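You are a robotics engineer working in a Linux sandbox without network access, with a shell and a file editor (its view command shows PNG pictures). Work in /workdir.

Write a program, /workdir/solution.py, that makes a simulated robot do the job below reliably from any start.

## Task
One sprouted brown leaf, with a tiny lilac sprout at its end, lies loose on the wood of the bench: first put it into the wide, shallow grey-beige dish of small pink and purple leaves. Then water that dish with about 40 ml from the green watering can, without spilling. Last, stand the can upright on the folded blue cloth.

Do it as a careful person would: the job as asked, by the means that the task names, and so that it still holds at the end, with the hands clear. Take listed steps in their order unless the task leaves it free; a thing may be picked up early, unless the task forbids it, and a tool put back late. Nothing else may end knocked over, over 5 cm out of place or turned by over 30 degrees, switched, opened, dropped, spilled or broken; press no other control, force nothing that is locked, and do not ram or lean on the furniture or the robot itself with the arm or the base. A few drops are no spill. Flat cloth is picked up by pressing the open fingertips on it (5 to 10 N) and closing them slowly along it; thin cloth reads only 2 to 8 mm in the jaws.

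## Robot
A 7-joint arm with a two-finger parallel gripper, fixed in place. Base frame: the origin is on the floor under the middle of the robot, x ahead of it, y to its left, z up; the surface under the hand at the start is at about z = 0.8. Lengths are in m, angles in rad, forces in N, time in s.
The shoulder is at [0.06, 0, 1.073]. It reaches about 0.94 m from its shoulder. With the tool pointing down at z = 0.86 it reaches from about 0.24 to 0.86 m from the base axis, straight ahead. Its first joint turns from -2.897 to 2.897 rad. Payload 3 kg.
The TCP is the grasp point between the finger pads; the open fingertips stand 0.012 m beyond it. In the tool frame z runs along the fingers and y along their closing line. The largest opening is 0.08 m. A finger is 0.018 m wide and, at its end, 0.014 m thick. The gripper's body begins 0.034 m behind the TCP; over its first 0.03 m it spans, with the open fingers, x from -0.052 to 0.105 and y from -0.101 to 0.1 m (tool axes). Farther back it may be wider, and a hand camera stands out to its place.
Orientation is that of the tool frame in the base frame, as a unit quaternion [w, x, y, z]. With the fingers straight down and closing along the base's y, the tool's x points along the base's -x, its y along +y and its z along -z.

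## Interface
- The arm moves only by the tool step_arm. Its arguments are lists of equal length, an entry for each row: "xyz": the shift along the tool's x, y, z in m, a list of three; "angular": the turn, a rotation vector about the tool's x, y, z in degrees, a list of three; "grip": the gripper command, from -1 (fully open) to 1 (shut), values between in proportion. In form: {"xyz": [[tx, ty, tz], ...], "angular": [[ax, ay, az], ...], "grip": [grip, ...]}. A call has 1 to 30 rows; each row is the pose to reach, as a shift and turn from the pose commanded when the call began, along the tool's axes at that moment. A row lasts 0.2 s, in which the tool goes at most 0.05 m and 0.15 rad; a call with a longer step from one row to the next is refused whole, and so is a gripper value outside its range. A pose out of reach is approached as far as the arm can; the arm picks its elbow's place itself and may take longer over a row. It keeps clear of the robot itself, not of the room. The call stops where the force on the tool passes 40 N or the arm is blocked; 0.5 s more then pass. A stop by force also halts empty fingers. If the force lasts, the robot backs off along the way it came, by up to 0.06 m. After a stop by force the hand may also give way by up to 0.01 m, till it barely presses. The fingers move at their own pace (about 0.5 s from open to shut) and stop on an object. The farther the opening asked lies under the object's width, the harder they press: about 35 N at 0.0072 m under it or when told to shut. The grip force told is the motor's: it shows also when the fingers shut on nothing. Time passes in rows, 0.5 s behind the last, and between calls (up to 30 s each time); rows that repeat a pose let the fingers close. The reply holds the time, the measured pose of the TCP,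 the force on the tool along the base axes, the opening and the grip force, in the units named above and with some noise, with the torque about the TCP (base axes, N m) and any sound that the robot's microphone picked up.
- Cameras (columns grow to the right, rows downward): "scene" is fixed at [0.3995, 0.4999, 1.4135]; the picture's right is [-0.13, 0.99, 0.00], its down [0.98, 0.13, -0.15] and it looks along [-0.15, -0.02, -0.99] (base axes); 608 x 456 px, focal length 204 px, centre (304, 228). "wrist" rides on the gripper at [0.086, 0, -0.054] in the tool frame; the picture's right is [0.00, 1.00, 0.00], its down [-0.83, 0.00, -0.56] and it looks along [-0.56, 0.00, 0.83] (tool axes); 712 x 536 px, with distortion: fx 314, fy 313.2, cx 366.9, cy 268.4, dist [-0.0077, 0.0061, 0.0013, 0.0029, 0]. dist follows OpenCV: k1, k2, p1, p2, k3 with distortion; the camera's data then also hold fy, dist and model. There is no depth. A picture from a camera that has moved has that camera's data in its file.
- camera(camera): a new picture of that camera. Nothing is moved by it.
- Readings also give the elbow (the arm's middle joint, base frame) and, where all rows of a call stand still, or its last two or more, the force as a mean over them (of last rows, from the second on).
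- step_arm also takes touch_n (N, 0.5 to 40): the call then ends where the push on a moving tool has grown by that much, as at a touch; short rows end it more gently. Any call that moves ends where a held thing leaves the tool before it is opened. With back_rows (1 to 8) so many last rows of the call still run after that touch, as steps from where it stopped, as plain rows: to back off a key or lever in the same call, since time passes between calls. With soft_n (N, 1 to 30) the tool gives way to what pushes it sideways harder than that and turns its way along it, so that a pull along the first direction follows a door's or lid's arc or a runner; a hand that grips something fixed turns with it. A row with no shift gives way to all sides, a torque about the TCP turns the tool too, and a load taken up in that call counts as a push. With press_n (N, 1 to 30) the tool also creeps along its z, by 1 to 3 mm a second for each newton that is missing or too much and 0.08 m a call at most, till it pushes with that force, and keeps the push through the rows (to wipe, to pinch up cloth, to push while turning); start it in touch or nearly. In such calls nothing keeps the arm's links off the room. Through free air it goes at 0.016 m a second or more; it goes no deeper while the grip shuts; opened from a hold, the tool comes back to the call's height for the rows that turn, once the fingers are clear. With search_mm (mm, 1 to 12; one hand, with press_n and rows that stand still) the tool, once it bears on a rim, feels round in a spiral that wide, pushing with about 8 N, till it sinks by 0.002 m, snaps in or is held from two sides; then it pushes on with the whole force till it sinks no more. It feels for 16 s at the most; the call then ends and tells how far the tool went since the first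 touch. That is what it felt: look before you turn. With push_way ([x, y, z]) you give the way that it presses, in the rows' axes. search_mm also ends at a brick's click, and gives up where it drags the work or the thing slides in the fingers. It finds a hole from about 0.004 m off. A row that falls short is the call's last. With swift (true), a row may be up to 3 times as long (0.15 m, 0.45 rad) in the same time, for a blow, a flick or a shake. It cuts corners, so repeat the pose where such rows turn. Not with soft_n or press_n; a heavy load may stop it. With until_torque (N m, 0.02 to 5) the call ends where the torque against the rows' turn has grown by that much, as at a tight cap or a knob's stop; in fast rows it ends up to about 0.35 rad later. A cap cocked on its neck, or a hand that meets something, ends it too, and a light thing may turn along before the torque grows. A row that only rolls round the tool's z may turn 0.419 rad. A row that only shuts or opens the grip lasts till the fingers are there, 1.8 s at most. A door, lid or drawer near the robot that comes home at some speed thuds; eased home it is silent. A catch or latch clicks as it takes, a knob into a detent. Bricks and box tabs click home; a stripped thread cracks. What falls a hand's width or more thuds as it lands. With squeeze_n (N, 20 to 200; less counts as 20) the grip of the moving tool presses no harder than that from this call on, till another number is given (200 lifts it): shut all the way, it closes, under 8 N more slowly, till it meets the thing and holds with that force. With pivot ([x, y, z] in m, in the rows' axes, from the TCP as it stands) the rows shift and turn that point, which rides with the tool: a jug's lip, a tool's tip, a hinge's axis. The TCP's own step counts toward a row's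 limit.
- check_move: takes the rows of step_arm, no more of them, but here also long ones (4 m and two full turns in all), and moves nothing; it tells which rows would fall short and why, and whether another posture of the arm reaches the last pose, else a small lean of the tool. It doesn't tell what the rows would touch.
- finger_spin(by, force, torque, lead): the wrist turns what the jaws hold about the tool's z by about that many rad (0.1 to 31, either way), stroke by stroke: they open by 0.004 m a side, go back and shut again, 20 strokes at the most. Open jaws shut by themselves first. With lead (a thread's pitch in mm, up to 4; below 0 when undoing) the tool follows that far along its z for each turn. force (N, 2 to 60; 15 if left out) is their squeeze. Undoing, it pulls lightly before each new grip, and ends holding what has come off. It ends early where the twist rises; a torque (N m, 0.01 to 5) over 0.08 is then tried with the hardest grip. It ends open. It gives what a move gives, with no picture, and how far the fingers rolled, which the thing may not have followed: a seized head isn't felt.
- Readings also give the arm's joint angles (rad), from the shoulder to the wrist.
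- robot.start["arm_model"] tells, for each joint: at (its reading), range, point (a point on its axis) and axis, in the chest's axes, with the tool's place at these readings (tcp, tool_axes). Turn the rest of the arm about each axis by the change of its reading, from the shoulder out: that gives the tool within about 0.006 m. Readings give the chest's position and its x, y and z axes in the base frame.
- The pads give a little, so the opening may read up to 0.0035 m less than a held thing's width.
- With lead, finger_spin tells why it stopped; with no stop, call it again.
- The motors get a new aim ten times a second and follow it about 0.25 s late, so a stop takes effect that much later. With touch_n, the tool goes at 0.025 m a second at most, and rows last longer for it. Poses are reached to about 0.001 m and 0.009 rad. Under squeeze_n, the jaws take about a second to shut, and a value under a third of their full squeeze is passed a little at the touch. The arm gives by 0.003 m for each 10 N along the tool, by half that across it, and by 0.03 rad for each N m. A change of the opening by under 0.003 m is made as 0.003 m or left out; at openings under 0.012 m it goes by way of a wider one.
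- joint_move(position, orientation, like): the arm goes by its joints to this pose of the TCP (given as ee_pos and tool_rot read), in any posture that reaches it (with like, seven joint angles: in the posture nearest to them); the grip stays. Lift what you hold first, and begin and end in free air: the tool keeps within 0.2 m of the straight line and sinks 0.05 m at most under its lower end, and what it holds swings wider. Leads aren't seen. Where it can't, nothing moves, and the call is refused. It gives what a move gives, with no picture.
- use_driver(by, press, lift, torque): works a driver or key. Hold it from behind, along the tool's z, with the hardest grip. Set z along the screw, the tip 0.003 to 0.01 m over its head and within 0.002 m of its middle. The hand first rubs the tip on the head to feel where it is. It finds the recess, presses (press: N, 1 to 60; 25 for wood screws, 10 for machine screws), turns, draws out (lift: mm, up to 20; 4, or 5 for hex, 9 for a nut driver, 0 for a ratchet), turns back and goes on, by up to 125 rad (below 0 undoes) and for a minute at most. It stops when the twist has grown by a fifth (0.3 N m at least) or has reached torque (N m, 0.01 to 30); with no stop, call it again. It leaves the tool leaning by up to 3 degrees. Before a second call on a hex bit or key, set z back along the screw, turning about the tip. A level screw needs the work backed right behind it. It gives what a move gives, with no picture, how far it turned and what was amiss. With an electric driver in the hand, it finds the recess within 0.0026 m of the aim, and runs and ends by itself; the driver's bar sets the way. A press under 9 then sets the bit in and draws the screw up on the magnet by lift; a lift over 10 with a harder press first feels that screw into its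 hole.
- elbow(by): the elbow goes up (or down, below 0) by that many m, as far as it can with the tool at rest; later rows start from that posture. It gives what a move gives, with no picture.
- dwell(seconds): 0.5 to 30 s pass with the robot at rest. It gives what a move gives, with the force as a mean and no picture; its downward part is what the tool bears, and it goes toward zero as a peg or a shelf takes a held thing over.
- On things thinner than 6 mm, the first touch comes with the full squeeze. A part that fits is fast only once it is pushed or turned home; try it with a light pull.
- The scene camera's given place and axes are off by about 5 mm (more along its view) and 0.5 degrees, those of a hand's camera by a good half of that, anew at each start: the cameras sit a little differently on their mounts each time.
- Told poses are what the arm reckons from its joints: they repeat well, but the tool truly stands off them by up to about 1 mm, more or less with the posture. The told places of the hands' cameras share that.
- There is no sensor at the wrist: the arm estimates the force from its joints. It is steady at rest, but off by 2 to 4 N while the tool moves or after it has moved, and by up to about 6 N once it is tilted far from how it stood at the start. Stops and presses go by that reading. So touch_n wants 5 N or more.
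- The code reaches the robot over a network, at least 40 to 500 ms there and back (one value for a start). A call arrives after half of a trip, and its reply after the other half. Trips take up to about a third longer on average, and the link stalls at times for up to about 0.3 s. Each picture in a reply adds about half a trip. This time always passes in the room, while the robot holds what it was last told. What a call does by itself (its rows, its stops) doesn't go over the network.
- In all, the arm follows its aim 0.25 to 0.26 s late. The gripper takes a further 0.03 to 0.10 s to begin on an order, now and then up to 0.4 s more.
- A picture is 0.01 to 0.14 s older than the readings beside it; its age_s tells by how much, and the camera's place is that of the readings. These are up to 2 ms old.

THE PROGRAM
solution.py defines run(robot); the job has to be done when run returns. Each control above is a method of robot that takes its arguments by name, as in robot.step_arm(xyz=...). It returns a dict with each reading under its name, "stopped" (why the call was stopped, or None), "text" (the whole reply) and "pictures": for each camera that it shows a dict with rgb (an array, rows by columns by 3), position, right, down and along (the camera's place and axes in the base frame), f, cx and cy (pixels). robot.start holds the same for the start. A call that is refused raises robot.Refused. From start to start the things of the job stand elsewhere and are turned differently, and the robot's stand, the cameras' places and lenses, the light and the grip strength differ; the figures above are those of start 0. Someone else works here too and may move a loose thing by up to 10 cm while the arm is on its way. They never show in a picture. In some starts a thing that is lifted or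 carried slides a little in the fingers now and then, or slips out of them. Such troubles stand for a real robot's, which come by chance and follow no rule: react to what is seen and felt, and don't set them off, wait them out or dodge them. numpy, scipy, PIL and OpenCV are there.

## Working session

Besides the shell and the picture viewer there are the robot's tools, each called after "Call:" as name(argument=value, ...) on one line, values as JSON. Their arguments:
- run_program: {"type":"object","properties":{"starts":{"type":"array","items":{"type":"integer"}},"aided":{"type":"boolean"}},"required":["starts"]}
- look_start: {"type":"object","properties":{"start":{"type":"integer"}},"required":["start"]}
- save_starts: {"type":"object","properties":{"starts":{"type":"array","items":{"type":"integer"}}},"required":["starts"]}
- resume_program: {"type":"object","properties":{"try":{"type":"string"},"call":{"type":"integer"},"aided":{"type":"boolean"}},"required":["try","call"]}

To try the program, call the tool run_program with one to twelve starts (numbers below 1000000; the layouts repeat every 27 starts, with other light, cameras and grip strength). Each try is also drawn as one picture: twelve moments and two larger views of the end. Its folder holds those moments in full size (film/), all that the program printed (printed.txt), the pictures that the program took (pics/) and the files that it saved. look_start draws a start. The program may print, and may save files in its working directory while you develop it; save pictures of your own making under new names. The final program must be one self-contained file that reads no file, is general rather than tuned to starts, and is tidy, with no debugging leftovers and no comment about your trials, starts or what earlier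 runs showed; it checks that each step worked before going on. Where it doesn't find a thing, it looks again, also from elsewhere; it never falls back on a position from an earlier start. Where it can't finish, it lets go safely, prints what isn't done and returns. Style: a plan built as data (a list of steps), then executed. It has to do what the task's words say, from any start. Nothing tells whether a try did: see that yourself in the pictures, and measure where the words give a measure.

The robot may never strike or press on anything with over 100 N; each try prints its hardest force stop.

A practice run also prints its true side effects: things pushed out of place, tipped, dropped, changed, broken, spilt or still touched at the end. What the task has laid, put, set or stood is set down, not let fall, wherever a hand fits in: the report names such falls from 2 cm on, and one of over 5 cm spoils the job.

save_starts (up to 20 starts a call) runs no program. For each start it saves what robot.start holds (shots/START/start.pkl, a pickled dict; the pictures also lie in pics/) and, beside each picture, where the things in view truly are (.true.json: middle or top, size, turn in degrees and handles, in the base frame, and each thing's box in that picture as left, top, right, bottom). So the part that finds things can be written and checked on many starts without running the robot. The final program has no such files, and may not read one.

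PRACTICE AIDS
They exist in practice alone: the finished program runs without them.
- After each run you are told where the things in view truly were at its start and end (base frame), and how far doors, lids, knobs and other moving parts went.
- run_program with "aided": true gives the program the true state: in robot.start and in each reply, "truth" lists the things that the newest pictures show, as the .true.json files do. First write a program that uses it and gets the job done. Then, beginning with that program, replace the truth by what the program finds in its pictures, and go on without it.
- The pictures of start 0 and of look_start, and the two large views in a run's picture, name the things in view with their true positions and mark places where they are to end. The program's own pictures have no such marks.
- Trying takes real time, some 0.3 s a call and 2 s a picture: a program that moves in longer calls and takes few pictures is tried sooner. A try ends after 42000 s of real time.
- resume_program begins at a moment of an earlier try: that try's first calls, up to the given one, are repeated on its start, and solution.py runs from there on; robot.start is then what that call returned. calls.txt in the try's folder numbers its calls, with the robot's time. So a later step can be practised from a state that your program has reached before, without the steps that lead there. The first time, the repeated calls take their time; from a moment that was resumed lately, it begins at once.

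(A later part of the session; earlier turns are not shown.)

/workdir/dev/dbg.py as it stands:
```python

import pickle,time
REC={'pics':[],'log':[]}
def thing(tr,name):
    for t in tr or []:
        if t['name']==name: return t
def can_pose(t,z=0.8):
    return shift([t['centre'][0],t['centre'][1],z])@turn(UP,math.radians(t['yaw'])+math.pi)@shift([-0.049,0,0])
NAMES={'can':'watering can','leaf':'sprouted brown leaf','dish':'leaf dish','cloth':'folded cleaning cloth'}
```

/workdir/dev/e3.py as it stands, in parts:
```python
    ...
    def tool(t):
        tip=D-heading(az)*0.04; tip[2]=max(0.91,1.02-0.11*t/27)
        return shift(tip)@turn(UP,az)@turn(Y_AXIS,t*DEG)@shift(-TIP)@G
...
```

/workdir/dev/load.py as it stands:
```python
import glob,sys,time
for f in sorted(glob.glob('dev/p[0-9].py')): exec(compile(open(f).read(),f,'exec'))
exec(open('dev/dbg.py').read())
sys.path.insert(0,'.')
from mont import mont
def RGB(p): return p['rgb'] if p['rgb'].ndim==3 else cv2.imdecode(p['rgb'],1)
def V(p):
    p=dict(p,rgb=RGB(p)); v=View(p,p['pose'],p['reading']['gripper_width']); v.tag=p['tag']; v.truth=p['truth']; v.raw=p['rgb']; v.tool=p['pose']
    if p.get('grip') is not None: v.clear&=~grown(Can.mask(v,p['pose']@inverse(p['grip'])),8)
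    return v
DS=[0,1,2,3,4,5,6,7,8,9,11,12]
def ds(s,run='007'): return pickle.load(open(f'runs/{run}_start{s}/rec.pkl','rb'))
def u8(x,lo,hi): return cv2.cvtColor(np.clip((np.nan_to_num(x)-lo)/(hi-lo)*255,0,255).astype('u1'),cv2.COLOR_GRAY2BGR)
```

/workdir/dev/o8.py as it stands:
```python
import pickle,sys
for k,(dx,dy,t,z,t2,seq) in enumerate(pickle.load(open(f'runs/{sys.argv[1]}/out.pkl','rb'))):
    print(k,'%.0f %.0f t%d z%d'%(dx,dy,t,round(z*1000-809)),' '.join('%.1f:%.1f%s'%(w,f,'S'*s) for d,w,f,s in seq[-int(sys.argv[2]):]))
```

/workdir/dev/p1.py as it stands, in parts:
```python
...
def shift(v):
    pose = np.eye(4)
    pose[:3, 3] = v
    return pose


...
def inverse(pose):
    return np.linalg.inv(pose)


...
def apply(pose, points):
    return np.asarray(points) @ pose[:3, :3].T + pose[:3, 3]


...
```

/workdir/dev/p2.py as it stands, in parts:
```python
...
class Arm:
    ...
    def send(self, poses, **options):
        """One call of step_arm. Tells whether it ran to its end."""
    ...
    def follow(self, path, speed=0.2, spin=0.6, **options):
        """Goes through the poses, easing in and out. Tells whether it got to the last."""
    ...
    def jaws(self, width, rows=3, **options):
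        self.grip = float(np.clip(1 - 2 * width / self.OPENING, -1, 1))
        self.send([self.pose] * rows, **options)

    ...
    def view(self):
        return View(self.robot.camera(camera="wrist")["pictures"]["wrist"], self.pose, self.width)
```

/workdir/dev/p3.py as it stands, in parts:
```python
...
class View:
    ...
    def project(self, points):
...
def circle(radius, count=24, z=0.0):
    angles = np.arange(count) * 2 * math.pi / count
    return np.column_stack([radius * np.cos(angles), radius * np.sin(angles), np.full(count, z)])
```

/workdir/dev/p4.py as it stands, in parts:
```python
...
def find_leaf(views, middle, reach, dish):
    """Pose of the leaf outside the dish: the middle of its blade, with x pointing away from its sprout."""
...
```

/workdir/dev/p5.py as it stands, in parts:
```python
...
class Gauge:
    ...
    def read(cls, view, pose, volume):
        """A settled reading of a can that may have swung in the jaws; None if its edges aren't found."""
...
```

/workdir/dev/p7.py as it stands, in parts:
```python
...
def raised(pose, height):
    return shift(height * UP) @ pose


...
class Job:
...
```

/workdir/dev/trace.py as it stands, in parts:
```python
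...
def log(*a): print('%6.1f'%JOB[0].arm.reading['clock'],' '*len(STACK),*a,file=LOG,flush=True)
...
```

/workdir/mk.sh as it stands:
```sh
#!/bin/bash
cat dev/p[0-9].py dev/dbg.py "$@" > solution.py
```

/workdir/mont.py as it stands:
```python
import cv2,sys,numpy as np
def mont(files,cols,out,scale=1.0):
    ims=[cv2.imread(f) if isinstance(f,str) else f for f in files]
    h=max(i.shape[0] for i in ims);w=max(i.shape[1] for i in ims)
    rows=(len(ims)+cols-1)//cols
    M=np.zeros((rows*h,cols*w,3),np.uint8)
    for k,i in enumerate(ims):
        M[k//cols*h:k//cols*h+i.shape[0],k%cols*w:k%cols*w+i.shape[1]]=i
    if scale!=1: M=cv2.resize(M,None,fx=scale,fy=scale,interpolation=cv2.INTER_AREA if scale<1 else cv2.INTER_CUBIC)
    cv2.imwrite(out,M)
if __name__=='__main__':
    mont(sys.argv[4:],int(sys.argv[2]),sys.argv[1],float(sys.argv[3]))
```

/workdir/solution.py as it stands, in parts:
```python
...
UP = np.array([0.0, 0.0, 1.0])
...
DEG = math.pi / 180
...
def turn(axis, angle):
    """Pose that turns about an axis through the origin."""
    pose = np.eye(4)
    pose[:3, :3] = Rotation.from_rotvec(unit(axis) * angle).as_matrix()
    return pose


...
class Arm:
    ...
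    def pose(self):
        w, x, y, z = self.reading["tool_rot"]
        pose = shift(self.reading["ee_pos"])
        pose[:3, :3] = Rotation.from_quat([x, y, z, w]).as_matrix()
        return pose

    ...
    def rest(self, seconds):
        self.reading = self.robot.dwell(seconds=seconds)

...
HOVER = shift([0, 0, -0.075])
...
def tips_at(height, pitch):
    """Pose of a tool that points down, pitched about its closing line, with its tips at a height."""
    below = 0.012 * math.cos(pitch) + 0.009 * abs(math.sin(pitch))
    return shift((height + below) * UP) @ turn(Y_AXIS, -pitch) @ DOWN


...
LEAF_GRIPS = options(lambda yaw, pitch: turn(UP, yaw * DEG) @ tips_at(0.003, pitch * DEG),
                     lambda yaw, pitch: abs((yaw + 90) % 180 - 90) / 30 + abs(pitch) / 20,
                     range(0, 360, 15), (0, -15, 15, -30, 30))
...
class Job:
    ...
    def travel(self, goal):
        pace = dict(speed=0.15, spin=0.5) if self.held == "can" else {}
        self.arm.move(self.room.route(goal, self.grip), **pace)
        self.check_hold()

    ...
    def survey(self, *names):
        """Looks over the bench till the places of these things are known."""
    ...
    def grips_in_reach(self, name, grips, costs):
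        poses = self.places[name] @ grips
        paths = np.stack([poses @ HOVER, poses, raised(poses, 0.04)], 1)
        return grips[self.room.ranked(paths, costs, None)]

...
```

Call:
resume_program(try="013_start11", call=24, aided=true)

```text
start 11: the program ran to its end; ended at 698 s after 566 calls; force stops 0; side effects: dish leaf is still touched; picture: runs/020_start11/film.png
truly, at the start (base frame, m): sprouted brown leaf middle [0.471, 0.193, 0.809], turned -118.0 degrees; leaf dish middle [0.775, 0.206, 0.819], turned -90.0 degrees; watering can middle [0.575, -0.204, 0.894], turned -86.0 degrees; folded cleaning cloth middle [0.304, 0.36, 0.81], turned 78.0 degrees; jade cutting middle [0.746, -0.15, 0.897], turned -90.0 degrees; clay pot with the jade middle [0.746, -0.15, 0.847], turned -90.0 degrees; tub of potting mix middle [0.53, -0.56, 0.831], turned -90.0 degrees
truly, at the end (base frame, m): sprouted brown leaf middle [0.469, 0.184, 0.89], turned -111.0 degrees; leaf dish middle [0.775, 0.206, 0.819], turned -90.0 degrees; watering can middle [0.575, -0.204, 0.894], turned -86.0 degrees; folded cleaning cloth middle [0.304, 0.36, 0.81], turned 78.0 degrees; sprouted shrivelled leaf middle [0.708, 0.223, 0.823], turned -90.0 degrees; sprouted pink leaf middle [0.704, 0.254, 0.824], turned -90.0 degrees; bare shrivelled leaf middle [0.715, 0.136, 0.82], turned -88.0 degrees; sprouted purple leaf middle [0.726, 0.182, 0.823], turned -90.0 degrees; callused leaf middle [0.517, 0.461, 0.809], turned -90.0 degrees; callused leaf middle [0.546, 0.453, 0.81], turned -90.0 degrees; sprouted pink leaf middle [0.748, 0.236, 0.824], turned -90.0 degrees; sprouted purple leaf middle [0.752, 0.153, 0.823], turned -90.0 degrees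; bare green leaf middle [0.744, 0.273, 0.821], turned -90.0 degrees; callused leaf middle [0.574, 0.466, 0.808], turned -90.0 degrees; sprouted pink leaf middle [0.766, 0.191, 0.824], turned -90.0 degrees; wide clay saucer middle [0.545, 0.49, 0.811], turned -90.0 degrees
```

```bash
cd /workdir && python dev/o8.py 020_start11 5
```

```text
0 5 6 t42 z19 27.6:3.8 27.3:3.1 27.3:3.4 27.3:3.4 27.3:2.9
1 8 2 t42 z20 28.1:5.2 27.8:3.1 27.6:3.1 27.6:3.2 27.6:2.9
2 7 15 t42 z20 28.1:5.3 27.6:3.7 27.6:3.4 27.6:3.4 27.6:3.4
3 4 1 t42 z19 27.8:4.2 27.6:3.1 27.6:2.9 27.6:3.0 27.6:3.4
4 5 13 t42 z20 27.8:4.9 27.6:3.7 27.6:3.5 27.6:2.8 27.6:4.0
5 6 3 t42 z20 27.8:4.7 27.6:3.1 27.6:3.5 27.6:3.5 27.6:3.5
6 6 13 t42 z20 27.8:4.3 27.3:3.4 27.3:3.5 27.3:3.1 27.3:3.4
7 6 13 t42 z19 27.8:4.6 27.3:3.4 27.3:3.5 27.3:3.9 27.3:3.3
8 9 14 t42 z19 27.8:4.4 27.3:3.3 27.3:3.1 27.3:3.4 27.3:3.7
9 5 4 t42 z20 27.6:4.5 27.3:3.6 27.3:3.3 27.3:3.2 27.3:3.2
10 5 10 t42 z20 28.1:4.9 27.6:3.2 27.6:3.4 27.6:3.9 27.6:3.1
11 8 16 t42 z19 27.6:3.2 27.3:2.7 27.3:2.8 27.3:3.0 27.3:2.6
12 5 18 t42 z20 27.8:4.6 27.3:3.7 27.3:3.7 27.3:3.5 27.3:3.4
13 6 14 t42 z20 27.8:4.7 27.3:2.8 27.3:3.4 27.3:3.8 27.3:3.5
14 4 2 t42 z19 27.8:4.7 27.3:3.0 27.3:3.5 27.3:2.9 27.3:3.6
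15 4 18 t42 z20 27.6:5.0 27.3:3.8 27.3:4.0 27.3:3.4 27.3:3.3
16 7 17 t42 z20 27.6:4.5 27.3:3.5 27.3:3.3 27.3:4.1 27.3:3.7
17 7 8 t42 z20 27.6:4.3 27.3:4.0 27.3:3.3 27.3:3.3 27.3:3.4
18 6 12 t42 z20 27.8:4.6 27.6:3.1 27.6:3.2 27.6:3.0 27.6:3.2
19 8 9 t42 z19 28.1:5.3 27.6:3.4 27.6:3.7 27.6:3.5 27.6:3.4
20 8 12 t42 z20 28.1:4.9 27.6:3.5 27.6:3.3 27.6:3.4 27.6:3.2
21 8 10 t42 z19 27.8:4.7 27.6:3.6 27.6:3.5 27.6:3.2 27.6:3.2
22 7 7 t42 z19 27.8:4.4 27.6:3.4 27.6:3.3 27.6:3.5 27.6:3.7
23 6 4 t42 z20 27.8:4.5 27.6:3.1 27.6:3.4 27.6:3.4 27.6:4.0
24 4 1 t42 z20 27.8:4.7 27.3:3.2 27.3:3.1 27.3:3.8 27.3:3.4
25 7 9 t42 z19 27.8:4.5 27.3:4.0 27.3:2.6 27.3:3.4 27.3:3.8
26 8 17 t42 z19 27.6:3.9 27.3:3.6 27.3:3.9 27.3:3.6 27.3:3.5
27 5 19 t42 z19 27.6:3.9 27.3:4.0 27.3:4.1 27.3:3.5 27.3:3.9
28 7 15 t42 z20 27.6:4.5 27.3:2.8 27.3:3.2 27.3:3.5 27.3:3.6
29 5 4 t42 z19 27.8:4.8 27.3:3.6 27.3:3.7 27.3:3.7 27.3:3.8
30 4 4 t42 z20 27.8:4.4 27.3:3.5 27.3:3.5 27.3:3.2 27.3:3.7
31 7 2 t42 z20 27.8:5.3 27.3:3.7 27.3:3.6 27.3:3.2 27.3:3.1
32 3 17 t42 z19 27.6:4.4 27.3:3.6 27.3:3.2 27.3:3.7 27.3:3.8
33 4 9 t42 z19 27.6:4.0 27.3:3.5 27.3:3.5 27.3:3.4 27.3:3.7
34 6 12 t42 z20 27.8:4.6 27.3:2.9 27.3:3.7 27.3:3.5 27.3:3.8
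35 6 19 t42 z19 27.6:4.4 27.3:3.0 27.3:3.1 27.3:3.4 27.3:3.3
36 8 11 t42 z20 27.8:5.5 27.3:3.9 27.3:3.6 27.3:4.8 27.3:3.8
37 7 10 t42 z20 27.8:4.6 27.6:3.9 27.6:3.8 27.6:4.3 27.6:3.7
38 9 5 t42 z21 27.8:4.5 27.3:3.7 27.3:3.6 27.3:3.6 27.3:3.1
39 7 11 t42 z20 27.8:5.6 27.3:4.1 27.3:3.8 27.3:4.2 27.3:3.6
40 3 6 t42 z20 27.8:5.0 27.6:3.6 27.6:3.9 27.6:4.6 27.6:4.0
41 9 16 t42 z19 27.8:4.3 27.6:3.5 27.6:3.3 27.6:3.6 27.6:3.6
42 3 6 t42 z20 28.1:5.2 27.6:3.7 27.3:3.8 27.3:3.5 27.3:3.4
43 3 17 t42 z19 27.6:3.8 27.3:3.2 27.3:3.5 27.3:3.0 27.3:2.9
44 4 1 t42 z19 27.8:4.8 27.3:3.4 27.3:3.6 27.3:3.4 27.3:3.6
45 9 9 t42 z20 27.8:5.4 27.6:3.5 27.6:4.5 27.3:3.3 27.3:3.8
46 5 1 t42 z23 30.2:9.9 30.2:10.2 30.2:10.7 30.2:10.1 29.9:10.2
```

```bash
cd /workdir
tail -3 runs/020_start11/log.txt | cut -c1-200; tail -12 runs/020_start11/calls.txt | tr '\n' ';'; ls runs/020_start11/pics | tail -4; python - <<'EOF'
import glob,cv2,sys
sys.path.insert(0,'.')
from mont import mont
fs=sorted(glob.glob('runs/020_start11/pics/*wrist*.png')+glob.glob('runs/020_start11/pics/*wrist*.jpg'))
print(len(fs),fs[-4:])
mont([cv2.imread(f)[170:500,200:540] for f in fs[-4:]],4,'v/a.png',1.1)
EOF
```

```text
 698.0  lost
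579 686.1 s step_arm;580 687.8 s step_arm;581 688.9 s dwell;582 690.1 s dwell;583 691.2 s dwell;584 693.2 s step_arm;585 694.3 s dwell;586 694.5 s camera;587 695.8 s step_arm;588 696.8 s step_arm;589 698.0 s step_arm;590 698.2 s camera;640_wrist.json
640_wrist.png
644_wrist.json
644_wrist.png
95 ['runs/020_start11/pics/628_wrist.png', 'runs/020_start11/pics/632_wrist.png', 'runs/020_start11/pics/640_wrist.png', 'runs/020_start11/pics/644_wrist.png']
```

View /workdir/v/a.png

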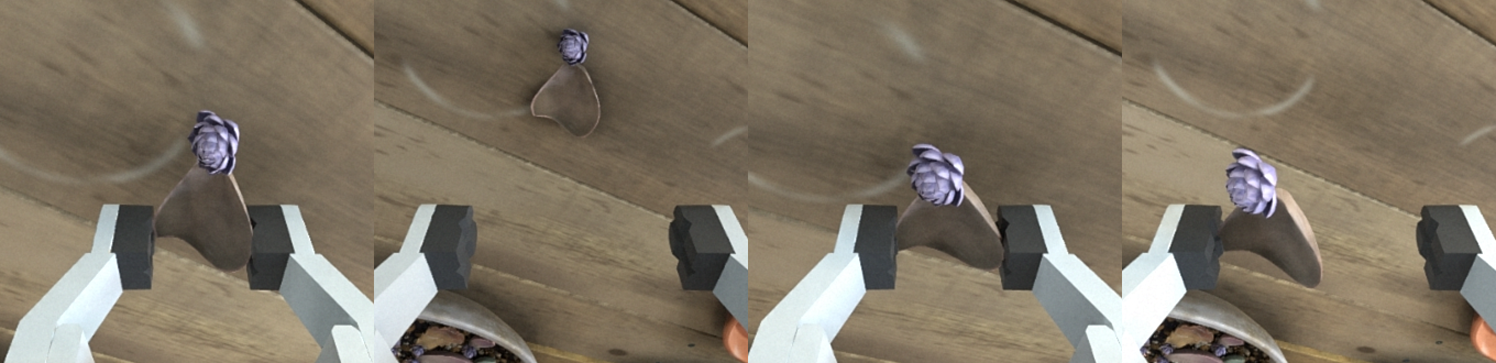

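```bash
cd /workdir && cat > dev/e10.py <<'EOF'
def _run(robot):
    J=Job(robot); A=J.arm; A.grip=1-2*0.06/0.08
    def lf(tag):
        J.view(); t=thing(REC['pics'][-1]['truth'],NAMES['leaf'])
        log(tag,A.width,A.squeeze,t and (np.round(apply(inverse(A.pose),t['centre'])*1000,1),t['centre'][2],t['yaw'],t['tilt']),A.reading['ft_force'])
    lf('start'); H=A.pose; low=raised(H,0.8132-H[2,3])
    A.follow([raised(low,0.015)],speed=0.05); lf('low')
    A.jaws(0.08); lf('open')
    A.jaws(0.045); A.jaws(0.08); lf('flap')
    P=A.pose
    A.send([P@shift([0,-0.02,0]),P@shift([0,0.0,0]),P@shift([0,-0.02,0]),P],swift=True); lf('shake y')
    A.send([P@shift([0,0,-0.04]),P,P@shift([0,0,-0.04]),P],swift=True); lf('shake z')
    A.jaws(0.0268); lf('pinch'); A.jaws(0.06); lf('reopen')
    A.follow([low],speed=0.03); lf('down')
    A.follow([low@shift([0,-0.03,0])],speed=0.03); lf('drag -y')
    A.follow([low@shift([0.0,-0.03,-0.02])],speed=0.03); lf('up')
EOF
./mk.sh dev/trace.py dev/e10.py
```

```text
(no output)
```

Call:
resume_program(try="020_start11", call=589, aided=true)

```text
start 11: the program ran to its end; ended at 720 s after 22 calls; force stops 0; side effects: dish leaf is still touched; picture: runs/021_start11/film.png
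truly, at the start (base frame, m): sprouted brown leaf middle [0.471, 0.193, 0.809], turned -118.0 degrees; leaf dish middle [0.775, 0.206, 0.819], turned -90.0 degrees; watering can middle [0.575, -0.204, 0.894], turned -86.0 degrees; folded cleaning cloth middle [0.304, 0.36, 0.81], turned 78.0 degrees; jade cutting middle [0.746, -0.15, 0.897], turned -90.0 degrees; clay pot with the jade middle [0.746, -0.15, 0.847], turned -90.0 degrees; tub of potting mix middle [0.53, -0.56, 0.831], turned -90.0 degrees
truly, at the end (base frame, m): sprouted brown leaf middle [0.487, 0.163, 0.834], turned -130.0 degrees; leaf dish middle [0.775, 0.206, 0.819], turned -90.0 degrees; watering can middle [0.575, -0.204, 0.894], turned -86.0 degrees; folded cleaning cloth middle [0.304, 0.36, 0.81], turned 78.0 degrees; sprouted shrivelled leaf middle [0.708, 0.223, 0.823], turned -90.0 degrees; sprouted pink leaf middle [0.704, 0.254, 0.824], turned -90.0 degrees; sprouted purple leaf middle [0.726, 0.182, 0.823], turned -90.0 degrees; sprouted purple leaf middle [0.752, 0.153, 0.823], turned -90.0 degrees; sprouted pink leaf middle [0.748, 0.236, 0.824], turned -90.0 degrees; bare green leaf middle [0.744, 0.273, 0.821], turned -90.0 degrees; sprouted pink leaf middle [0.766, 0.191, 0.824], turned -90.0 degrees; sprouted pink leaf middle [0.766, 0.127, 0.823], turned -90.0 degrees; callused leaf middle [0.546, 0.453, 0.81], turned -90.0 degrees; callused leaf middle [0.517, 0.461, 0.809], turned -90.0 degrees; bare green leaf middle [0.769, 0.279, 0.821], turned -90.0 degrees; bare green leaf middle [0.788, 0.177, 0.821], turned -90.0 degrees
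```

```bash
cd /workdir && cut -c1-200 runs/021_start11/log.txt
```

```text
 698.0  start 0.0601 0.1 (array([  8.2, -14.6,  -1.4]), 0.89, -110.0, 48) [2.0, -1.7, -0.2]
 701.1  low 0.0601 0.0 (array([  7. , -13.4,  -1.7]), 0.83, -116.0, 50) [0.9, -0.6, 1.6]
 702.8  open 0.0801 0.0 (array([  5.7, -23.1,  -1.7]), 0.83, -119.0, 50) [0.9, -0.6, 1.6]
 705.8  flap 0.0801 0.1 (array([  5.2, -22.2,  -0.6]), 0.829, -122.0, 50) [0.9, -0.5, 1.6]
 707.5  send True {'swift': True} z 0.8285 aim 0.8285 w 0.0801 0.0 F [1.4, -1.5, -0.8]  
 707.5  shake y 0.0801 0.0 (array([  4. , -21.4,  -0.6]), 0.829, -124.0, 50) [1.4, -1.5, -0.8]
 709.1  send True {'swift': True} z 0.8286 aim 0.8285 w 0.0801 0.0 F [0.3, -1.1, 1.0]  
 709.1  shake z 0.0801 0.0 (array([  4.6, -21.6,  -0.5]), 0.829, -125.0, 49) [0.3, -1.1, 1.0]
 711.0  pinch 0.0276 4.1 (array([ 3.9,  3.4, -0.7]), 0.829, -126.0, 51) [0.0, -1.0, 1.1]
 712.7  reopen 0.0595 0.0 (array([  3.4, -11.9,  -0.8]), 0.829, -126.0, 49) [0.0, -1.0, 1.0]
 714.9  down 0.0595 0.1 (array([  3.2, -11.1,  -1. ]), 0.814, -129.0, 49) [1.4, -1.2, 1.0]
 717.8  drag -y 0.0595 0.1 (array([  3.3, -11.4,  -1.9]), 0.815, -131.0, 53) [0.5, -0.4, 0.3]
 720.2  up 0.0595 0.0 (array([  3.1, -11.2,  -1.9]), 0.834, -130.0, 53) [1.0, -0.5, 1.1]
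```

```bash
cd /workdir && python - <<'EOF'
exec(open('dev/load.py').read())
d=ds(11,'021'); ims=[]
for n in (0,2,6,10):
    im=RGB(d['pics'][n])[...,::-1]; x={0:225,2:190,6:285,10:225}[n]
    c=im[315:470,x:x+150].astype('f4'); c=np.clip((c/255)**0.6*300,0,255).astype('u1')
    ims.append(cv2.resize(c,None,fx=4,fy=4,interpolation=cv2.INTER_CUBIC))
mont(ims,2,'v/a.png',1.0)
EOF
```

```text
(no output)
```

View /workdir/v/a.png

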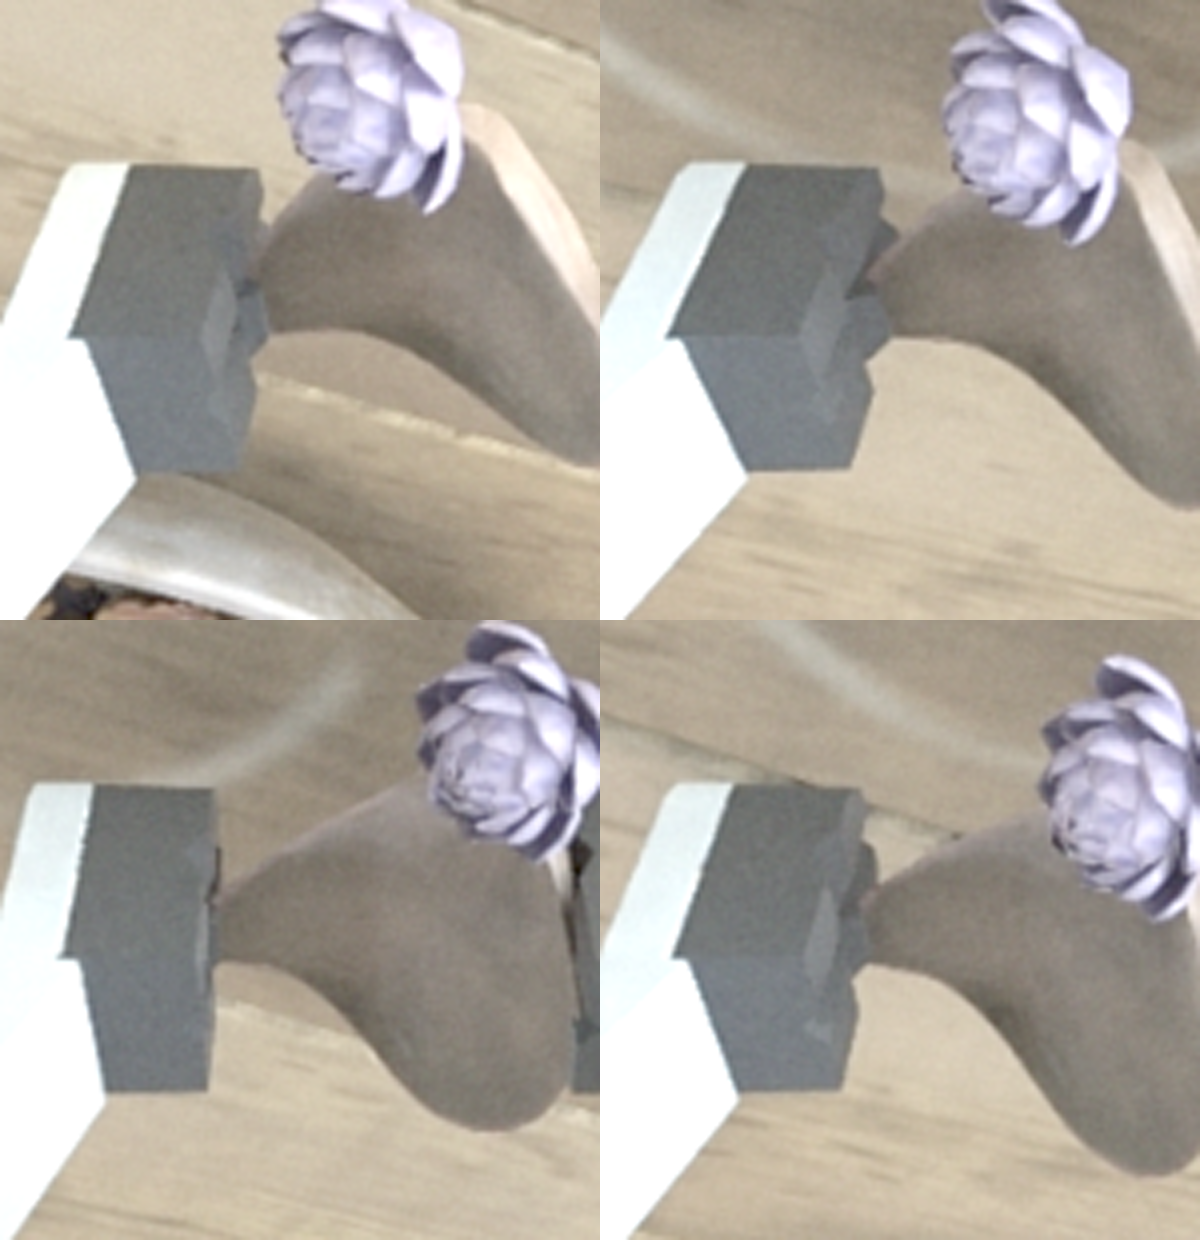

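```bash
cd /workdir && python - <<'EOF'
exec(open('dev/load.py').read())
a=[p for p in ds(11,'013')['pics'] if abs(p['reading']['clock']-35.4)<0.2][-1]; b=ds(11,'014')['pics'][0]
ims=[]
for p,(x,y,s) in ((a,(320,200,100)),(b,(290,285,150))):
    im=RGB(p)[y:y+s,x:x+s,::-1]; f=600/s; im=cv2.resize(im,None,fx=f,fy=f,interpolation=cv2.INTER_CUBIC); im=np.clip((im/255.)**0.7*290,0,255).astype('u1')
    for k in range(0,s,10):
        cv2.putText(im,str(x+k),(int(k*f),12),0,0.35,(0,255,255)); cv2.putText(im,str(y+k),(0,int(k*f)+10),0,0.35,(0,255,255))
        for j in range(0,s,10): cv2.circle(im,(int((k+.5)*f),int((j+.5)*f)),1,(0,255,255))
    ims.append(im)
mont(ims,2,'v/a.png',1.0)
print(thing(a['truth'],NAMES['leaf']),thing(b['truth'],NAMES['leaf']))
EOF
```

```text
{'name': 'sprouted brown leaf', 'centre': [0.468, 0.197, 0.809], 'size': [0.048, 0.045, 0.021], 'yaw': -108.0, 'tilt': 42, 'foot_top_z': [0.779, 0.838]} {'name': 'sprouted brown leaf', 'centre': [0.468, 0.197, 0.809], 'size': [0.048, 0.045, 0.021], 'yaw': -108.0, 'tilt': 42, 'foot_top_z': [0.779, 0.838]}
```

View /workdir/v/a.png

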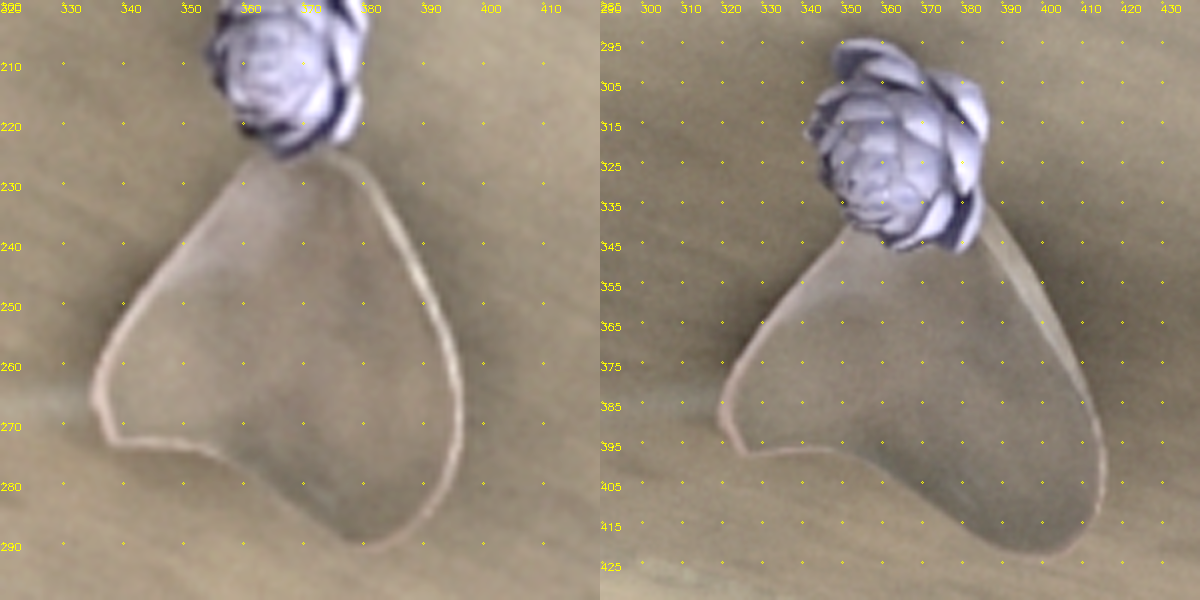

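```bash
cd /workdir && python - <<'EOF'
exec(open('dev/load.py').read())
a=[p for p in ds(11,'013')['pics'] if abs(p['reading']['clock']-35.4)<0.2][-1]; b=ds(11,'014')['pics'][0]
A,B=V(a),V(b); P=find_leaf([A],A.tool[:3,3],0.2,shift([0.775,0.206,0.8]))
for n,(u,v) in dict(corner=((338,273),(326,397)),left=((335,265),(319,386)),right=((396.5,268),(415.5,399)),lobe=((381,290.5),(399,422)),notch=((355,274),(352,396)),sprout=((366.5,209),(364,320))).items():
    r=least_squares(lambda X:np.r_[A.project(X)-u,B.project(X)-v],P[:3,3]); print(n,np.round(apply(inverse(P),r.x)*1000,1),np.round(r.fun,1))
EOF
```

```text
corner [ 14.4 -15.    1.7] [ 0.2  0.  -0.1 -0. ]
left [ 10.  -17.2   0.3] [-0.6 -0.1  0.4  0.1]
right [ 5.1 15.6  8.7] [-0.5  0.   0.3 -0. ]
lobe [21.5 10.5  7. ] [ 2.8 -0.  -1.8  0.1]
notch [15.5 -5.7  0.6] [ 0.1  0.  -0.  -0. ]
sprout [-25.2  -0.9   3.8] [-0.1 -0.   0.   0. ]
```

```bash
cd /workdir && cat > dev/e8.py <<'EOF'
def _run(robot):
    J=Job(robot); A=J.arm; rng=np.random.default_rng(int(1e4*abs(A.pose[0,3]))); out=[]
    def order(w):
        t=A.reading['clock']; A.grip=1-2*w/0.08
        A.reading=robot.step_arm(xyz=[[0,0,0]],angular=[[0,0,0]],grip=[A.grip])
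        return (A.reading['clock']-t,A.width*1000,A.squeeze,bool(A.reading['stopped']))
    def wait():
        A.rest(0.5); return (0,A.width*1000,A.squeeze,0)
    J.survey('dish','leaf','can'); home=J.places['leaf']; dish=J.places['dish']
    g=J.grips_in_reach('leaf',*LEAF_GRIPS)[0]; flip=0 if g[0,0]<0 else 180; J.travel(home@turn(UP,flip*DEG)@tips_at(0.0012,0)@HOVER); log('flip',flip)
    for k in range(N):
        P=find_leaf([J.view()],A.pose[:3,3],0.2,dish); t=thing(REC['pics'][-1]['truth'],NAMES['leaf']); REC['pics'][-1]['rgb']=None
        if P is None or t['centre'][2]>0.83: log('lost'); break
        dx=rng.uniform(0.004,0.011); dyaw=rng.uniform(3,23)
        goal=P@shift([dx,0,0])@turn(UP,(dyaw+flip)*DEG)@tips_at(0.0012,0)
        A.follow([goal@shift([0,0,-0.03]),goal],speed=0.08)
        if k%2: order(0.036); order(0.040)
        seq=[order(0.0268),wait()]
        Q=A.pose; A.follow([raised(Q,0.015)],speed=0.05); seq.append((0,A.width*1000,A.squeeze,0))
        out.append((dx*1000,dyaw,t['tilt'],0.809,0,seq))
        A.follow([home@shift([dx,0,0])@turn(UP,(dyaw+flip-10)*DEG)@tips_at(0.0015,0)],speed=0.08)
        order(0.06); A.follow([home@turn(UP,flip*DEG)@tips_at(0.0012,0)@HOVER])
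    pickle.dump(out,open('out.pkl','wb'))
N=100
EOF
cat > dev/o8.py <<'EOF'
import pickle,sys,numpy as np
for r in sys.argv[1:]:
    o=pickle.load(open(f'runs/{r}/out.pkl','rb')); W=np.array([[s[1] for s in x[5]] for x in o]); F=np.array([[s[2] for s in x[5]] for x in o])
    print(r,len(o),'median',np.median(W,0),np.median(F,0),[l for l in open(f'runs/{r}/log.txt') if 'flip' in l or 'lost' in l])
    for k,(dx,dy,t,z,t2,seq) in enumerate(o):
        if abs(W[k,1:]-27.3).max()>0.8 or abs(W[k,0]-27.8)>1 or F[k,1:].min()<1.6 or F[k,1:].max()>5: print('  ',k,'%.0f %.0f t%d'%(dx,dy,t),' '.join('%.1f:%.1f%s'%(w,f,'S'*s) for d,w,f,s in seq))
EOF
./mk.sh dev/trace.py dev/e8.py; python -c "import ast;ast.parse(open('solution.py').read())"; df -h . | tail -1
```

```text
/dev/vda        252G  3.7G   78G   5% /
```

Call:
run_program(starts=[5,6,13], aided=true)

```text
start 5: the program ran to its end; ended at 1140 s after 903 calls; force stops 0; side effects: dish leaf broken; picture: runs/022_start5/film.png
truly, at the start (base frame, m): sprouted brown leaf middle [0.349, 0.538, 0.809], turned 132.0 degrees; leaf dish middle [0.294, 0.825, 0.819], turned 0.0 degrees; watering can middle [0.722, 0.544, 0.894], turned -159.0 degrees; folded cleaning cloth middle [0.381, 0.343, 0.81], turned -157.0 degrees
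truly, at the end (base frame, m): sprouted brown leaf middle [0.362, 0.54, 0.808], turned 110.0 degrees; leaf dish middle [0.294, 0.825, 0.819], turned 0.0 degrees; watering can middle [0.722, 0.544, 0.894], turned -159.0 degrees; folded cleaning cloth middle [0.381, 0.343, 0.81], turned -157.0 degrees; bare green leaf middle [0.315, 0.738, 0.821], turned 0.0 degrees; bare shrivelled leaf middle [0.363, 0.765, 0.82], turned 3.0 degrees; sprouted shrivelled leaf middle [0.277, 0.758, 0.823], turned 0.0 degrees; sprouted purple leaf middle [0.318, 0.776, 0.823], turned 0.0 degrees; sprouted pink leaf middle [0.246, 0.754, 0.824], turned 0.0 degrees; sprouted purple leaf middle [0.347, 0.802, 0.823], turned 0.0 degrees; sprouted pink leaf middle [0.264, 0.798, 0.824], turned 0.0 degrees; sprouted pink leaf middle [0.372, 0.816, 0.823], turned 0.0 degrees; sprouted pink leaf middle [0.308, 0.816, 0.824], turned 0.0 degrees; bare green leaf middle [0.227, 0.794, 0.821], turned 0.0 degrees; sprouted pink leaf middle [0.399, 0.84, 0.824], turned -3.0 degrees; bare green leaf middle [0.323, 0.838, 0.821], turned 0.0 degrees

start 6: the program ran to its end; ended at 238 s after 167 calls; force stops 0; side effects: dish leaf broken; dish leaf is still touched; picture: runs/022_start6/film.png
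truly, at the start (base frame, m): sprouted brown leaf middle [0.242, 0.544, 0.809], turned 75.0 degrees; leaf dish middle [0.244, 0.825, 0.819], turned 0.0 degrees; watering can middle [0.606, 0.521, 0.894], turned -63.0 degrees; folded cleaning cloth middle [0.233, 0.342, 0.81], turned -33.0 degrees
truly, at the end (base frame, m): sprouted brown leaf middle [0.241, 0.554, 0.89], turned 74.0 degrees; leaf dish middle [0.244, 0.825, 0.819], turned 0.0 degrees; watering can middle [0.606, 0.521, 0.894], turned -63.0 degrees; folded cleaning cloth middle [0.233, 0.342, 0.81], turned -33.0 degrees; bare green leaf middle [0.265, 0.738, 0.821], turned 0.0 degrees; sprouted shrivelled leaf middle [0.227, 0.758, 0.823], turned 0.0 degrees; sprouted pink leaf middle [0.196, 0.754, 0.824], turned 0.0 degrees; sprouted purple leaf middle [0.268, 0.776, 0.823], turned 0.0 degrees; callused leaf middle [-0.003, 0.596, 0.81], turned 0.0 degrees; callused leaf middle [-0.011, 0.567, 0.809], turned 0.0 degrees; sprouted pink leaf middle [0.214, 0.798, 0.824], turned 0.0 degrees; bare green leaf middle [0.177, 0.794, 0.821], turned 0.0 degrees; sprouted purple leaf middle [0.297, 0.802, 0.823], turned 0.0 degrees; callused leaf middle [-0.016, 0.624, 0.808], turned 0.0 degrees; sprouted pink leaf middle [0.258, 0.816, 0.824], turned 0.0 degrees; bare green leaf middle [0.171, 0.819, 0.821], turned 0.0 degrees

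start 13: the program ran to its end; ended at 1319 s after 903 calls; force stops 0; side effects: dish leaf broken; picture: runs/022_start13/film.png
truly, at the start (base frame, m): sprouted brown leaf middle [0.327, 0.516, 0.809], turned -143.0 degrees; leaf dish middle [0.294, 0.825, 0.819], turned 0.0 degrees; watering can middle [0.674, 0.529, 0.894], turned 180.0 degrees; folded cleaning cloth middle [0.168, 0.327, 0.81], turned -128.0 degrees; callused leaf middle [-0.011, 0.566, 0.809], turned 0.0 degrees; callused leaf middle [-0.03, 0.596, 0.81], turned 0.0 degrees; callused leaf middle [0.039, 0.567, 0.809], turned 0.0 degrees; wide clay saucer middle [0.01, 0.595, 0.811], turned 0.0 degrees; callused leaf middle [0.047, 0.596, 0.81], turned 0.0 degrees; callused leaf middle [0.034, 0.624, 0.808], turned 0.0 degrees; leaf brush middle [-0.21, 0.57, 0.805], turned 20.0 degrees; bare long green leaf middle [-0.02, 0.759, 0.873], turned 0.0 degrees; sprouted long green leaf middle [-0.038, 0.768, 0.875], turned 0.0 degrees; sprouted yellowed leaf middle [0.001, 0.768, 0.874], turned 0.0 degrees; sprouted shrivelled leaf middle [-0.058, 0.776, 0.873], turned 1.0 degrees; sprouted long green leaf middle [0.024, 0.772, 0.874], turned 0.0 degrees
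truly, at the end (base frame, m): sprouted brown leaf middle [0.325, 0.52, 0.809], turned -166.0 degrees; leaf dish middle [0.294, 0.825, 0.819], turned 0.0 degrees; watering can middle [0.674, 0.529, 0.894], turned 180.0 degrees; folded cleaning cloth middle [0.168, 0.327, 0.81], turned -128.0 degrees; bare green leaf middle [0.315, 0.738, 0.821], turned 0.0 degrees; sprouted shrivelled leaf middle [0.277, 0.758, 0.823], turned 0.0 degrees; sprouted pink leaf middle [0.246, 0.754, 0.824], turned 0.0 degrees; bare shrivelled leaf middle [0.363, 0.765, 0.82], turned 3.0 degrees; sprouted purple leaf middle [0.318, 0.776, 0.823], turned 0.0 degrees; sprouted purple leaf middle [0.347, 0.802, 0.823], turned 0.0 degrees; sprouted pink leaf middle [0.264, 0.798, 0.824], turned 0.0 degrees; callused leaf middle [0.039, 0.567, 0.809], turned 0.0 degrees; callused leaf middle [0.047, 0.596, 0.81], turned 0.0 degrees; bare green leaf middle [0.227, 0.794, 0.821], turned 0.0 degrees; sprouted pink leaf middle [0.308, 0.816, 0.824], turned 0.0 degrees; sprouted pink leaf middle [0.372, 0.816, 0.823], turned 0.0 degrees
```

```bash
cd /workdir; python dev/o8.py 022_start5 022_start6 022_start13 | head -70
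```

```text
022_start5 100 median [27.2 27.2 27.2] [0.1 0.1 0.1] ['   8.5  flip 180\n']
   9 10 16 t42 27.6:8.7 27.2:0.0 27.4:0.2
   10 8 21 t42 27.0:1.0 26.8:0.2 26.8:0.8
   11 6 16 t42 27.0:0.6 26.8:0.2 26.8:0.0
   12 7 21 t42 26.4:0.0 26.6:0.8 26.6:1.2
   13 7 19 t42 27.2:1.0 26.8:0.6 26.8:0.7
   14 8 16 t42 27.2:1.3 27.0:0.4 27.0:1.1
   15 4 3 t42 25.4:2.2S 27.0:0.3 27.0:0.6
   16 11 8 t42 25.2:2.0S 26.8:0.4 26.8:0.8
   17 9 7 t42 26.8:0.2 26.8:0.2 26.8:0.1
   18 9 16 t42 27.2:1.4 27.0:1.0 27.0:0.6
   19 8 10 t42 26.4:0.3 26.4:0.7 26.4:0.5
   20 8 8 t42 27.0:1.4 26.8:0.1 26.8:0.6
   21 11 19 t42 27.4:2.0 27.2:1.0 27.0:0.9
   22 6 20 t42 23.2:0.8S 26.6:0.7 26.6:0.7
   23 10 21 t42 26.8:0.6 26.8:0.0 26.8:0.2
   24 6 17 t42 27.2:1.2 27.0:0.7 27.0:0.3
   25 6 8 t42 26.4:1.9S 27.0:0.4 27.0:0.5
   26 9 22 t42 23.4:1.1S 26.8:0.8 26.8:0.9
   27 6 21 t42 27.4:1.2 27.2:0.2 27.2:1.1
   28 11 17 t42 26.8:0.4 26.8:0.4 26.8:0.8
   29 5 14 t42 27.0:1.3 26.8:0.0 26.8:0.9
   30 8 19 t42 27.2:1.5 27.2:0.9 27.2:0.5
   31 5 5 t42 26.8:0.4 26.8:0.2 26.8:0.5
   32 10 15 t42 27.2:1.7 27.0:0.2 27.0:0.6
   33 4 18 t42 23.0:15.3 26.8:1.0 26.8:0.7
   34 10 5 t42 27.2:1.2 26.8:1.0 26.8:0.5
   35 10 6 t42 27.2:0.9 27.0:0.1 27.0:0.5
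   36 8 5 t42 23.0:14.9 26.6:1.2 26.6:0.8
   37 9 17 t42 27.0:0.4 26.8:0.4 26.8:0.3
   38 6 10 t42 27.2:0.4 26.8:0.2 26.8:0.7
   39 10 9 t42 25.2:2.9 28.0:0.0 28.0:0.1
   40 9 16 t34 27.0:0.1 27.0:0.0 27.0:0.0
   41 8 6 t5 27.2:0.0 27.2:0.0 27.2:0.1
   42 5 9 t34 27.2:0.0 27.2:0.1 27.2:0.0
   43 9 4 t42 25.2:2.6 28.0:0.1 28.0:0.0
   44 7 16 t5 27.0:0.1 27.0:0.0 27.0:0.0
   45 4 3 t34 27.0:0.1 27.0:0.0 27.0:0.0
   46 7 23 t34 27.0:0.0 27.0:0.1 27.0:0.0
   47 8 9 t34 27.0:0.1 27.0:0.1 27.0:0.0
   48 5 9 t34 27.2:0.0 27.2:0.0 27.2:0.0
   49 9 6 t34 27.2:0.0 27.2:0.1 27.2:0.1
   50 8 12 t34 27.2:0.0 27.2:0.0 27.2:0.0
   51 4 21 t34 26.4:0.1 26.4:0.0 26.4:0.0
   52 6 11 t34 26.4:0.0 26.4:0.1 26.4:0.1
   53 6 15 t34 26.4:0.1 26.4:0.0 26.4:0.0
   54 5 19 t34 26.4:0.0 26.4:0.1 26.4:0.1
   55 10 7 t34 26.8:0.1 26.8:0.0 26.8:0.1
   56 10 14 t34 26.8:0.0 26.8:0.1 26.8:0.0
   57 6 17 t34 26.8:0.3 26.8:0.1 26.8:0.1
   58 11 3 t34 27.0:0.2 27.0:0.0 27.0:0.1
   59 5 4 t34 27.0:0.1 27.0:0.0 27.0:0.0
   60 4 13 t34 27.0:0.1 27.0:0.1 27.0:0.1
   61 6 22 t34 27.2:0.0 27.2:0.0 27.2:0.0
   62 7 17 t34 27.2:0.0 27.2:0.1 27.2:0.0
   63 6 21 t34 27.2:0.0 27.2:0.0 27.2:0.1
   64 10 20 t34 27.2:0.0 27.2:0.0 27.2:0.0
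   65 10 14 t34 27.2:0.0 27.2:0.0 27.2:0.2
   66 5 4 t34 27.2:0.2 27.2:0.0 27.2:0.0
   67 7 8 t34 27.2:0.0 27.2:0.1 27.2:0.2
   68 4 5 t34 27.2:0.1 27.2:0.0 27.2:0.1
   69 4 5 t34 27.2:0.1 27.2:0.1 27.2:0.1
   70 7 10 t34 27.2:0.0 27.2:0.2 27.2:0.1
   71 5 13 t34 27.2:0.2 27.2:0.0 27.2:0.1
   72 9 10 t34 27.2:0.0 27.2:0.1 27.2:0.1
   73 4 18 t34 27.2:0.0 27.2:0.1 27.2:0.0
   74 7 18 t34 27.2:0.0 27.2:0.1 27.2:0.1
   75 10 19 t34 27.2:0.2 27.2:0.1 27.2:0.0
   76 8 20 t34 27.2:0.1 27.2:0.0 27.2:0.1
   77 9 23 t34 27.2:0.1 27.2:0.1 27.2:0.1
```

```bash
cd /workdir && cat > dev/o9.py <<'EOF'
import pickle,sys,numpy as np
for r in sys.argv[2:]:
    o=pickle.load(open(f'runs/{r}/out.pkl','rb')); print(r,len(o),[l for l in open(f'runs/{r}/log.txt') if 'flip' in l or 'lost' in l])
    for k,(dx,dy,t,z,t2,seq) in enumerate(o[:int(sys.argv[1])]):
        print('  ',k,'%.0f %.0f'%(dx,dy),'%.1fs'%seq[0][0],' '.join('%.1f:%.1f%s'%(w,f,'S'*s) for d,w,f,s in seq))
EOF
python dev/o9.py 11 022_start5; python dev/o9.py 20 022_start6;  python dev/o9.py 24 022_start13; python - <<'EOF'
import pickle
o=pickle.load(open('/workdir/runs/020_start11/out.pkl','rb')); print([round(x[5][0][0],1) for x in o])
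EOF
```

```text
022_start5 100 ['   8.5  flip 180\n']
   0 9 17 1.2s 27.6:4.6 27.2:3.2 27.2:3.3
   1 8 9 1.0s 28.0:5.1 27.4:3.5 27.4:3.9
   2 7 13 1.1s 28.2:5.5 27.4:3.7 27.4:4.2
   3 7 5 1.0s 28.0:4.1 27.6:3.1 27.6:2.8
   4 9 15 1.0s 28.0:4.6 27.2:3.1 27.2:3.4
   5 6 6 1.1s 28.0:5.3 27.6:3.7 27.6:3.9
   6 6 7 1.1s 28.0:5.6 27.4:3.4 27.4:3.7
   7 5 12 1.0s 28.0:4.9 27.6:3.3 27.6:2.6
   8 8 9 1.0s 28.2:5.7 27.2:3.6 27.2:4.0
   9 10 16 1.4s 27.6:8.7 27.2:0.0 27.4:0.2
   10 8 21 1.1s 27.0:1.0 26.8:0.2 26.8:0.8
022_start6 18 ['  14.6  flip 0\n', ' 237.8  lost\n']
   0 11 10 1.9s 27.7:5.3 26.5:0.0 26.5:0.1
   1 11 18 1.3s 28.1:5.3 27.7:4.0 27.7:3.5
   2 10 20 1.6s 27.7:8.6 27.3:1.4 27.7:1.8
   3 8 13 1.2s 27.7:3.1 27.3:1.8 27.3:2.2
   4 8 22 1.3s 27.7:4.6 26.9:1.8 26.9:2.2
   5 6 15 1.2s 26.9:3.5 26.5:1.7 26.5:2.7
   6 6 15 1.2s 27.7:2.6 27.3:1.9 27.3:1.4
   7 6 21 1.5s 27.3:2.0 26.9:1.9 26.9:1.8
   8 6 18 1.3s 27.3:4.1 26.5:2.3 26.5:2.5
   9 5 9 1.3s 27.7:2.5 27.3:1.2 27.3:1.4
   10 5 17 1.2s 27.7:2.9 26.9:2.2 26.9:2.1
   11 5 17 1.2s 28.1:3.1 27.3:1.4 27.3:1.8
   12 9 11 1.4s 26.9:2.5 26.5:1.9 26.5:2.5
   13 5 14 1.2s 27.7:2.7 27.3:1.6 27.3:1.5
   14 6 13 1.3s 27.3:2.1 26.9:1.2 26.9:1.7
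   15 10 4 1.2s 27.3:3.7 26.9:1.5 26.9:2.1
   16 10 6 1.3s 28.1:3.0 27.3:1.8 27.7:2.3
   17 7 9 1.1s 28.9:6.0 27.7:3.1 27.7:2.2
022_start13 100 ['  10.9  flip 180\n']
   0 9 4 1.5s 25.4:27.4 26.5:0.3 26.5:0.5
   1 4 5 1.2s 27.3:2.8 27.0:2.2 27.0:1.6
   2 8 21 1.2s 27.6:4.5 27.0:2.3 27.0:3.2
   3 7 16 1.0s 27.6:4.7 26.9:2.3 26.9:2.4
   4 10 21 1.2s 27.3:4.1 26.9:3.2 26.9:2.7
   5 7 18 1.2s 27.2:3.8 26.9:2.6 26.9:2.7
   6 4 7 1.3s 27.7:2.6 27.0:2.9 27.0:2.3
   7 11 14 1.3s 27.0:4.4 26.7:3.2 26.7:3.2
   8 6 17 1.2s 27.0:3.7 26.7:2.9 26.7:2.7
   9 5 7 1.2s 27.7:3.7 27.4:2.3 27.4:2.4
   10 9 8 1.3s 27.2:2.5 26.9:1.4 26.9:1.6
   11 5 8 1.0s 27.4:4.6 26.7:2.9 26.7:2.9
   12 9 10 1.2s 27.6:2.5 27.2:2.4 27.2:1.7
   13 10 19 1.0s 27.4:5.1 26.7:2.8 26.7:3.1
   14 7 13 1.2s 27.0:4.5 26.7:3.1 26.7:2.8
   15 10 3 1.0s 27.6:3.5 27.2:2.5 27.2:2.5
   16 7 3 1.2s 27.3:5.4 26.7:2.9 26.7:2.9
   17 9 3 1.3s 27.4:3.5 27.2:2.2 27.2:2.4
   18 9 4 1.2s 27.2:3.2 26.9:2.1 26.9:1.5
   19 8 9 1.2s 27.0:4.1 26.7:3.0 26.7:3.0
   20 5 8 1.3s 27.6:2.8 27.2:2.4 27.2:1.8
   21 8 23 1.4s 26.0:4.2S 26.1:4.3 26.0:4.4
   22 11 18 1.2s 25.7:29.3 27.3:0.6 27.2:0.5
   23 5 11 1.5s 26.0:2.5S 25.7:1.5 25.7:1.7
[1.3, 1.0, 1.0, 1.0, 1.0, 1.1, 1.0, 1.0, 1.2, 1.1, 1.0, 1.4, 1.0, 1.0, 1.0, 1.1, 1.1, 1.2, 1.4, 1.0, 1.1, 1.1, 1.0, 1.1, 1.1, 1.1, 1.0, 1.0, 1.1, 1.1, 1.0, 1.0, 1.0, 1.0, 1.0, 1.0, 1.1, 1.1, 1.1, 1.1, 1.4, 1.0, 1.0, 1.0, 1.0, 1.1, 1.7]
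```

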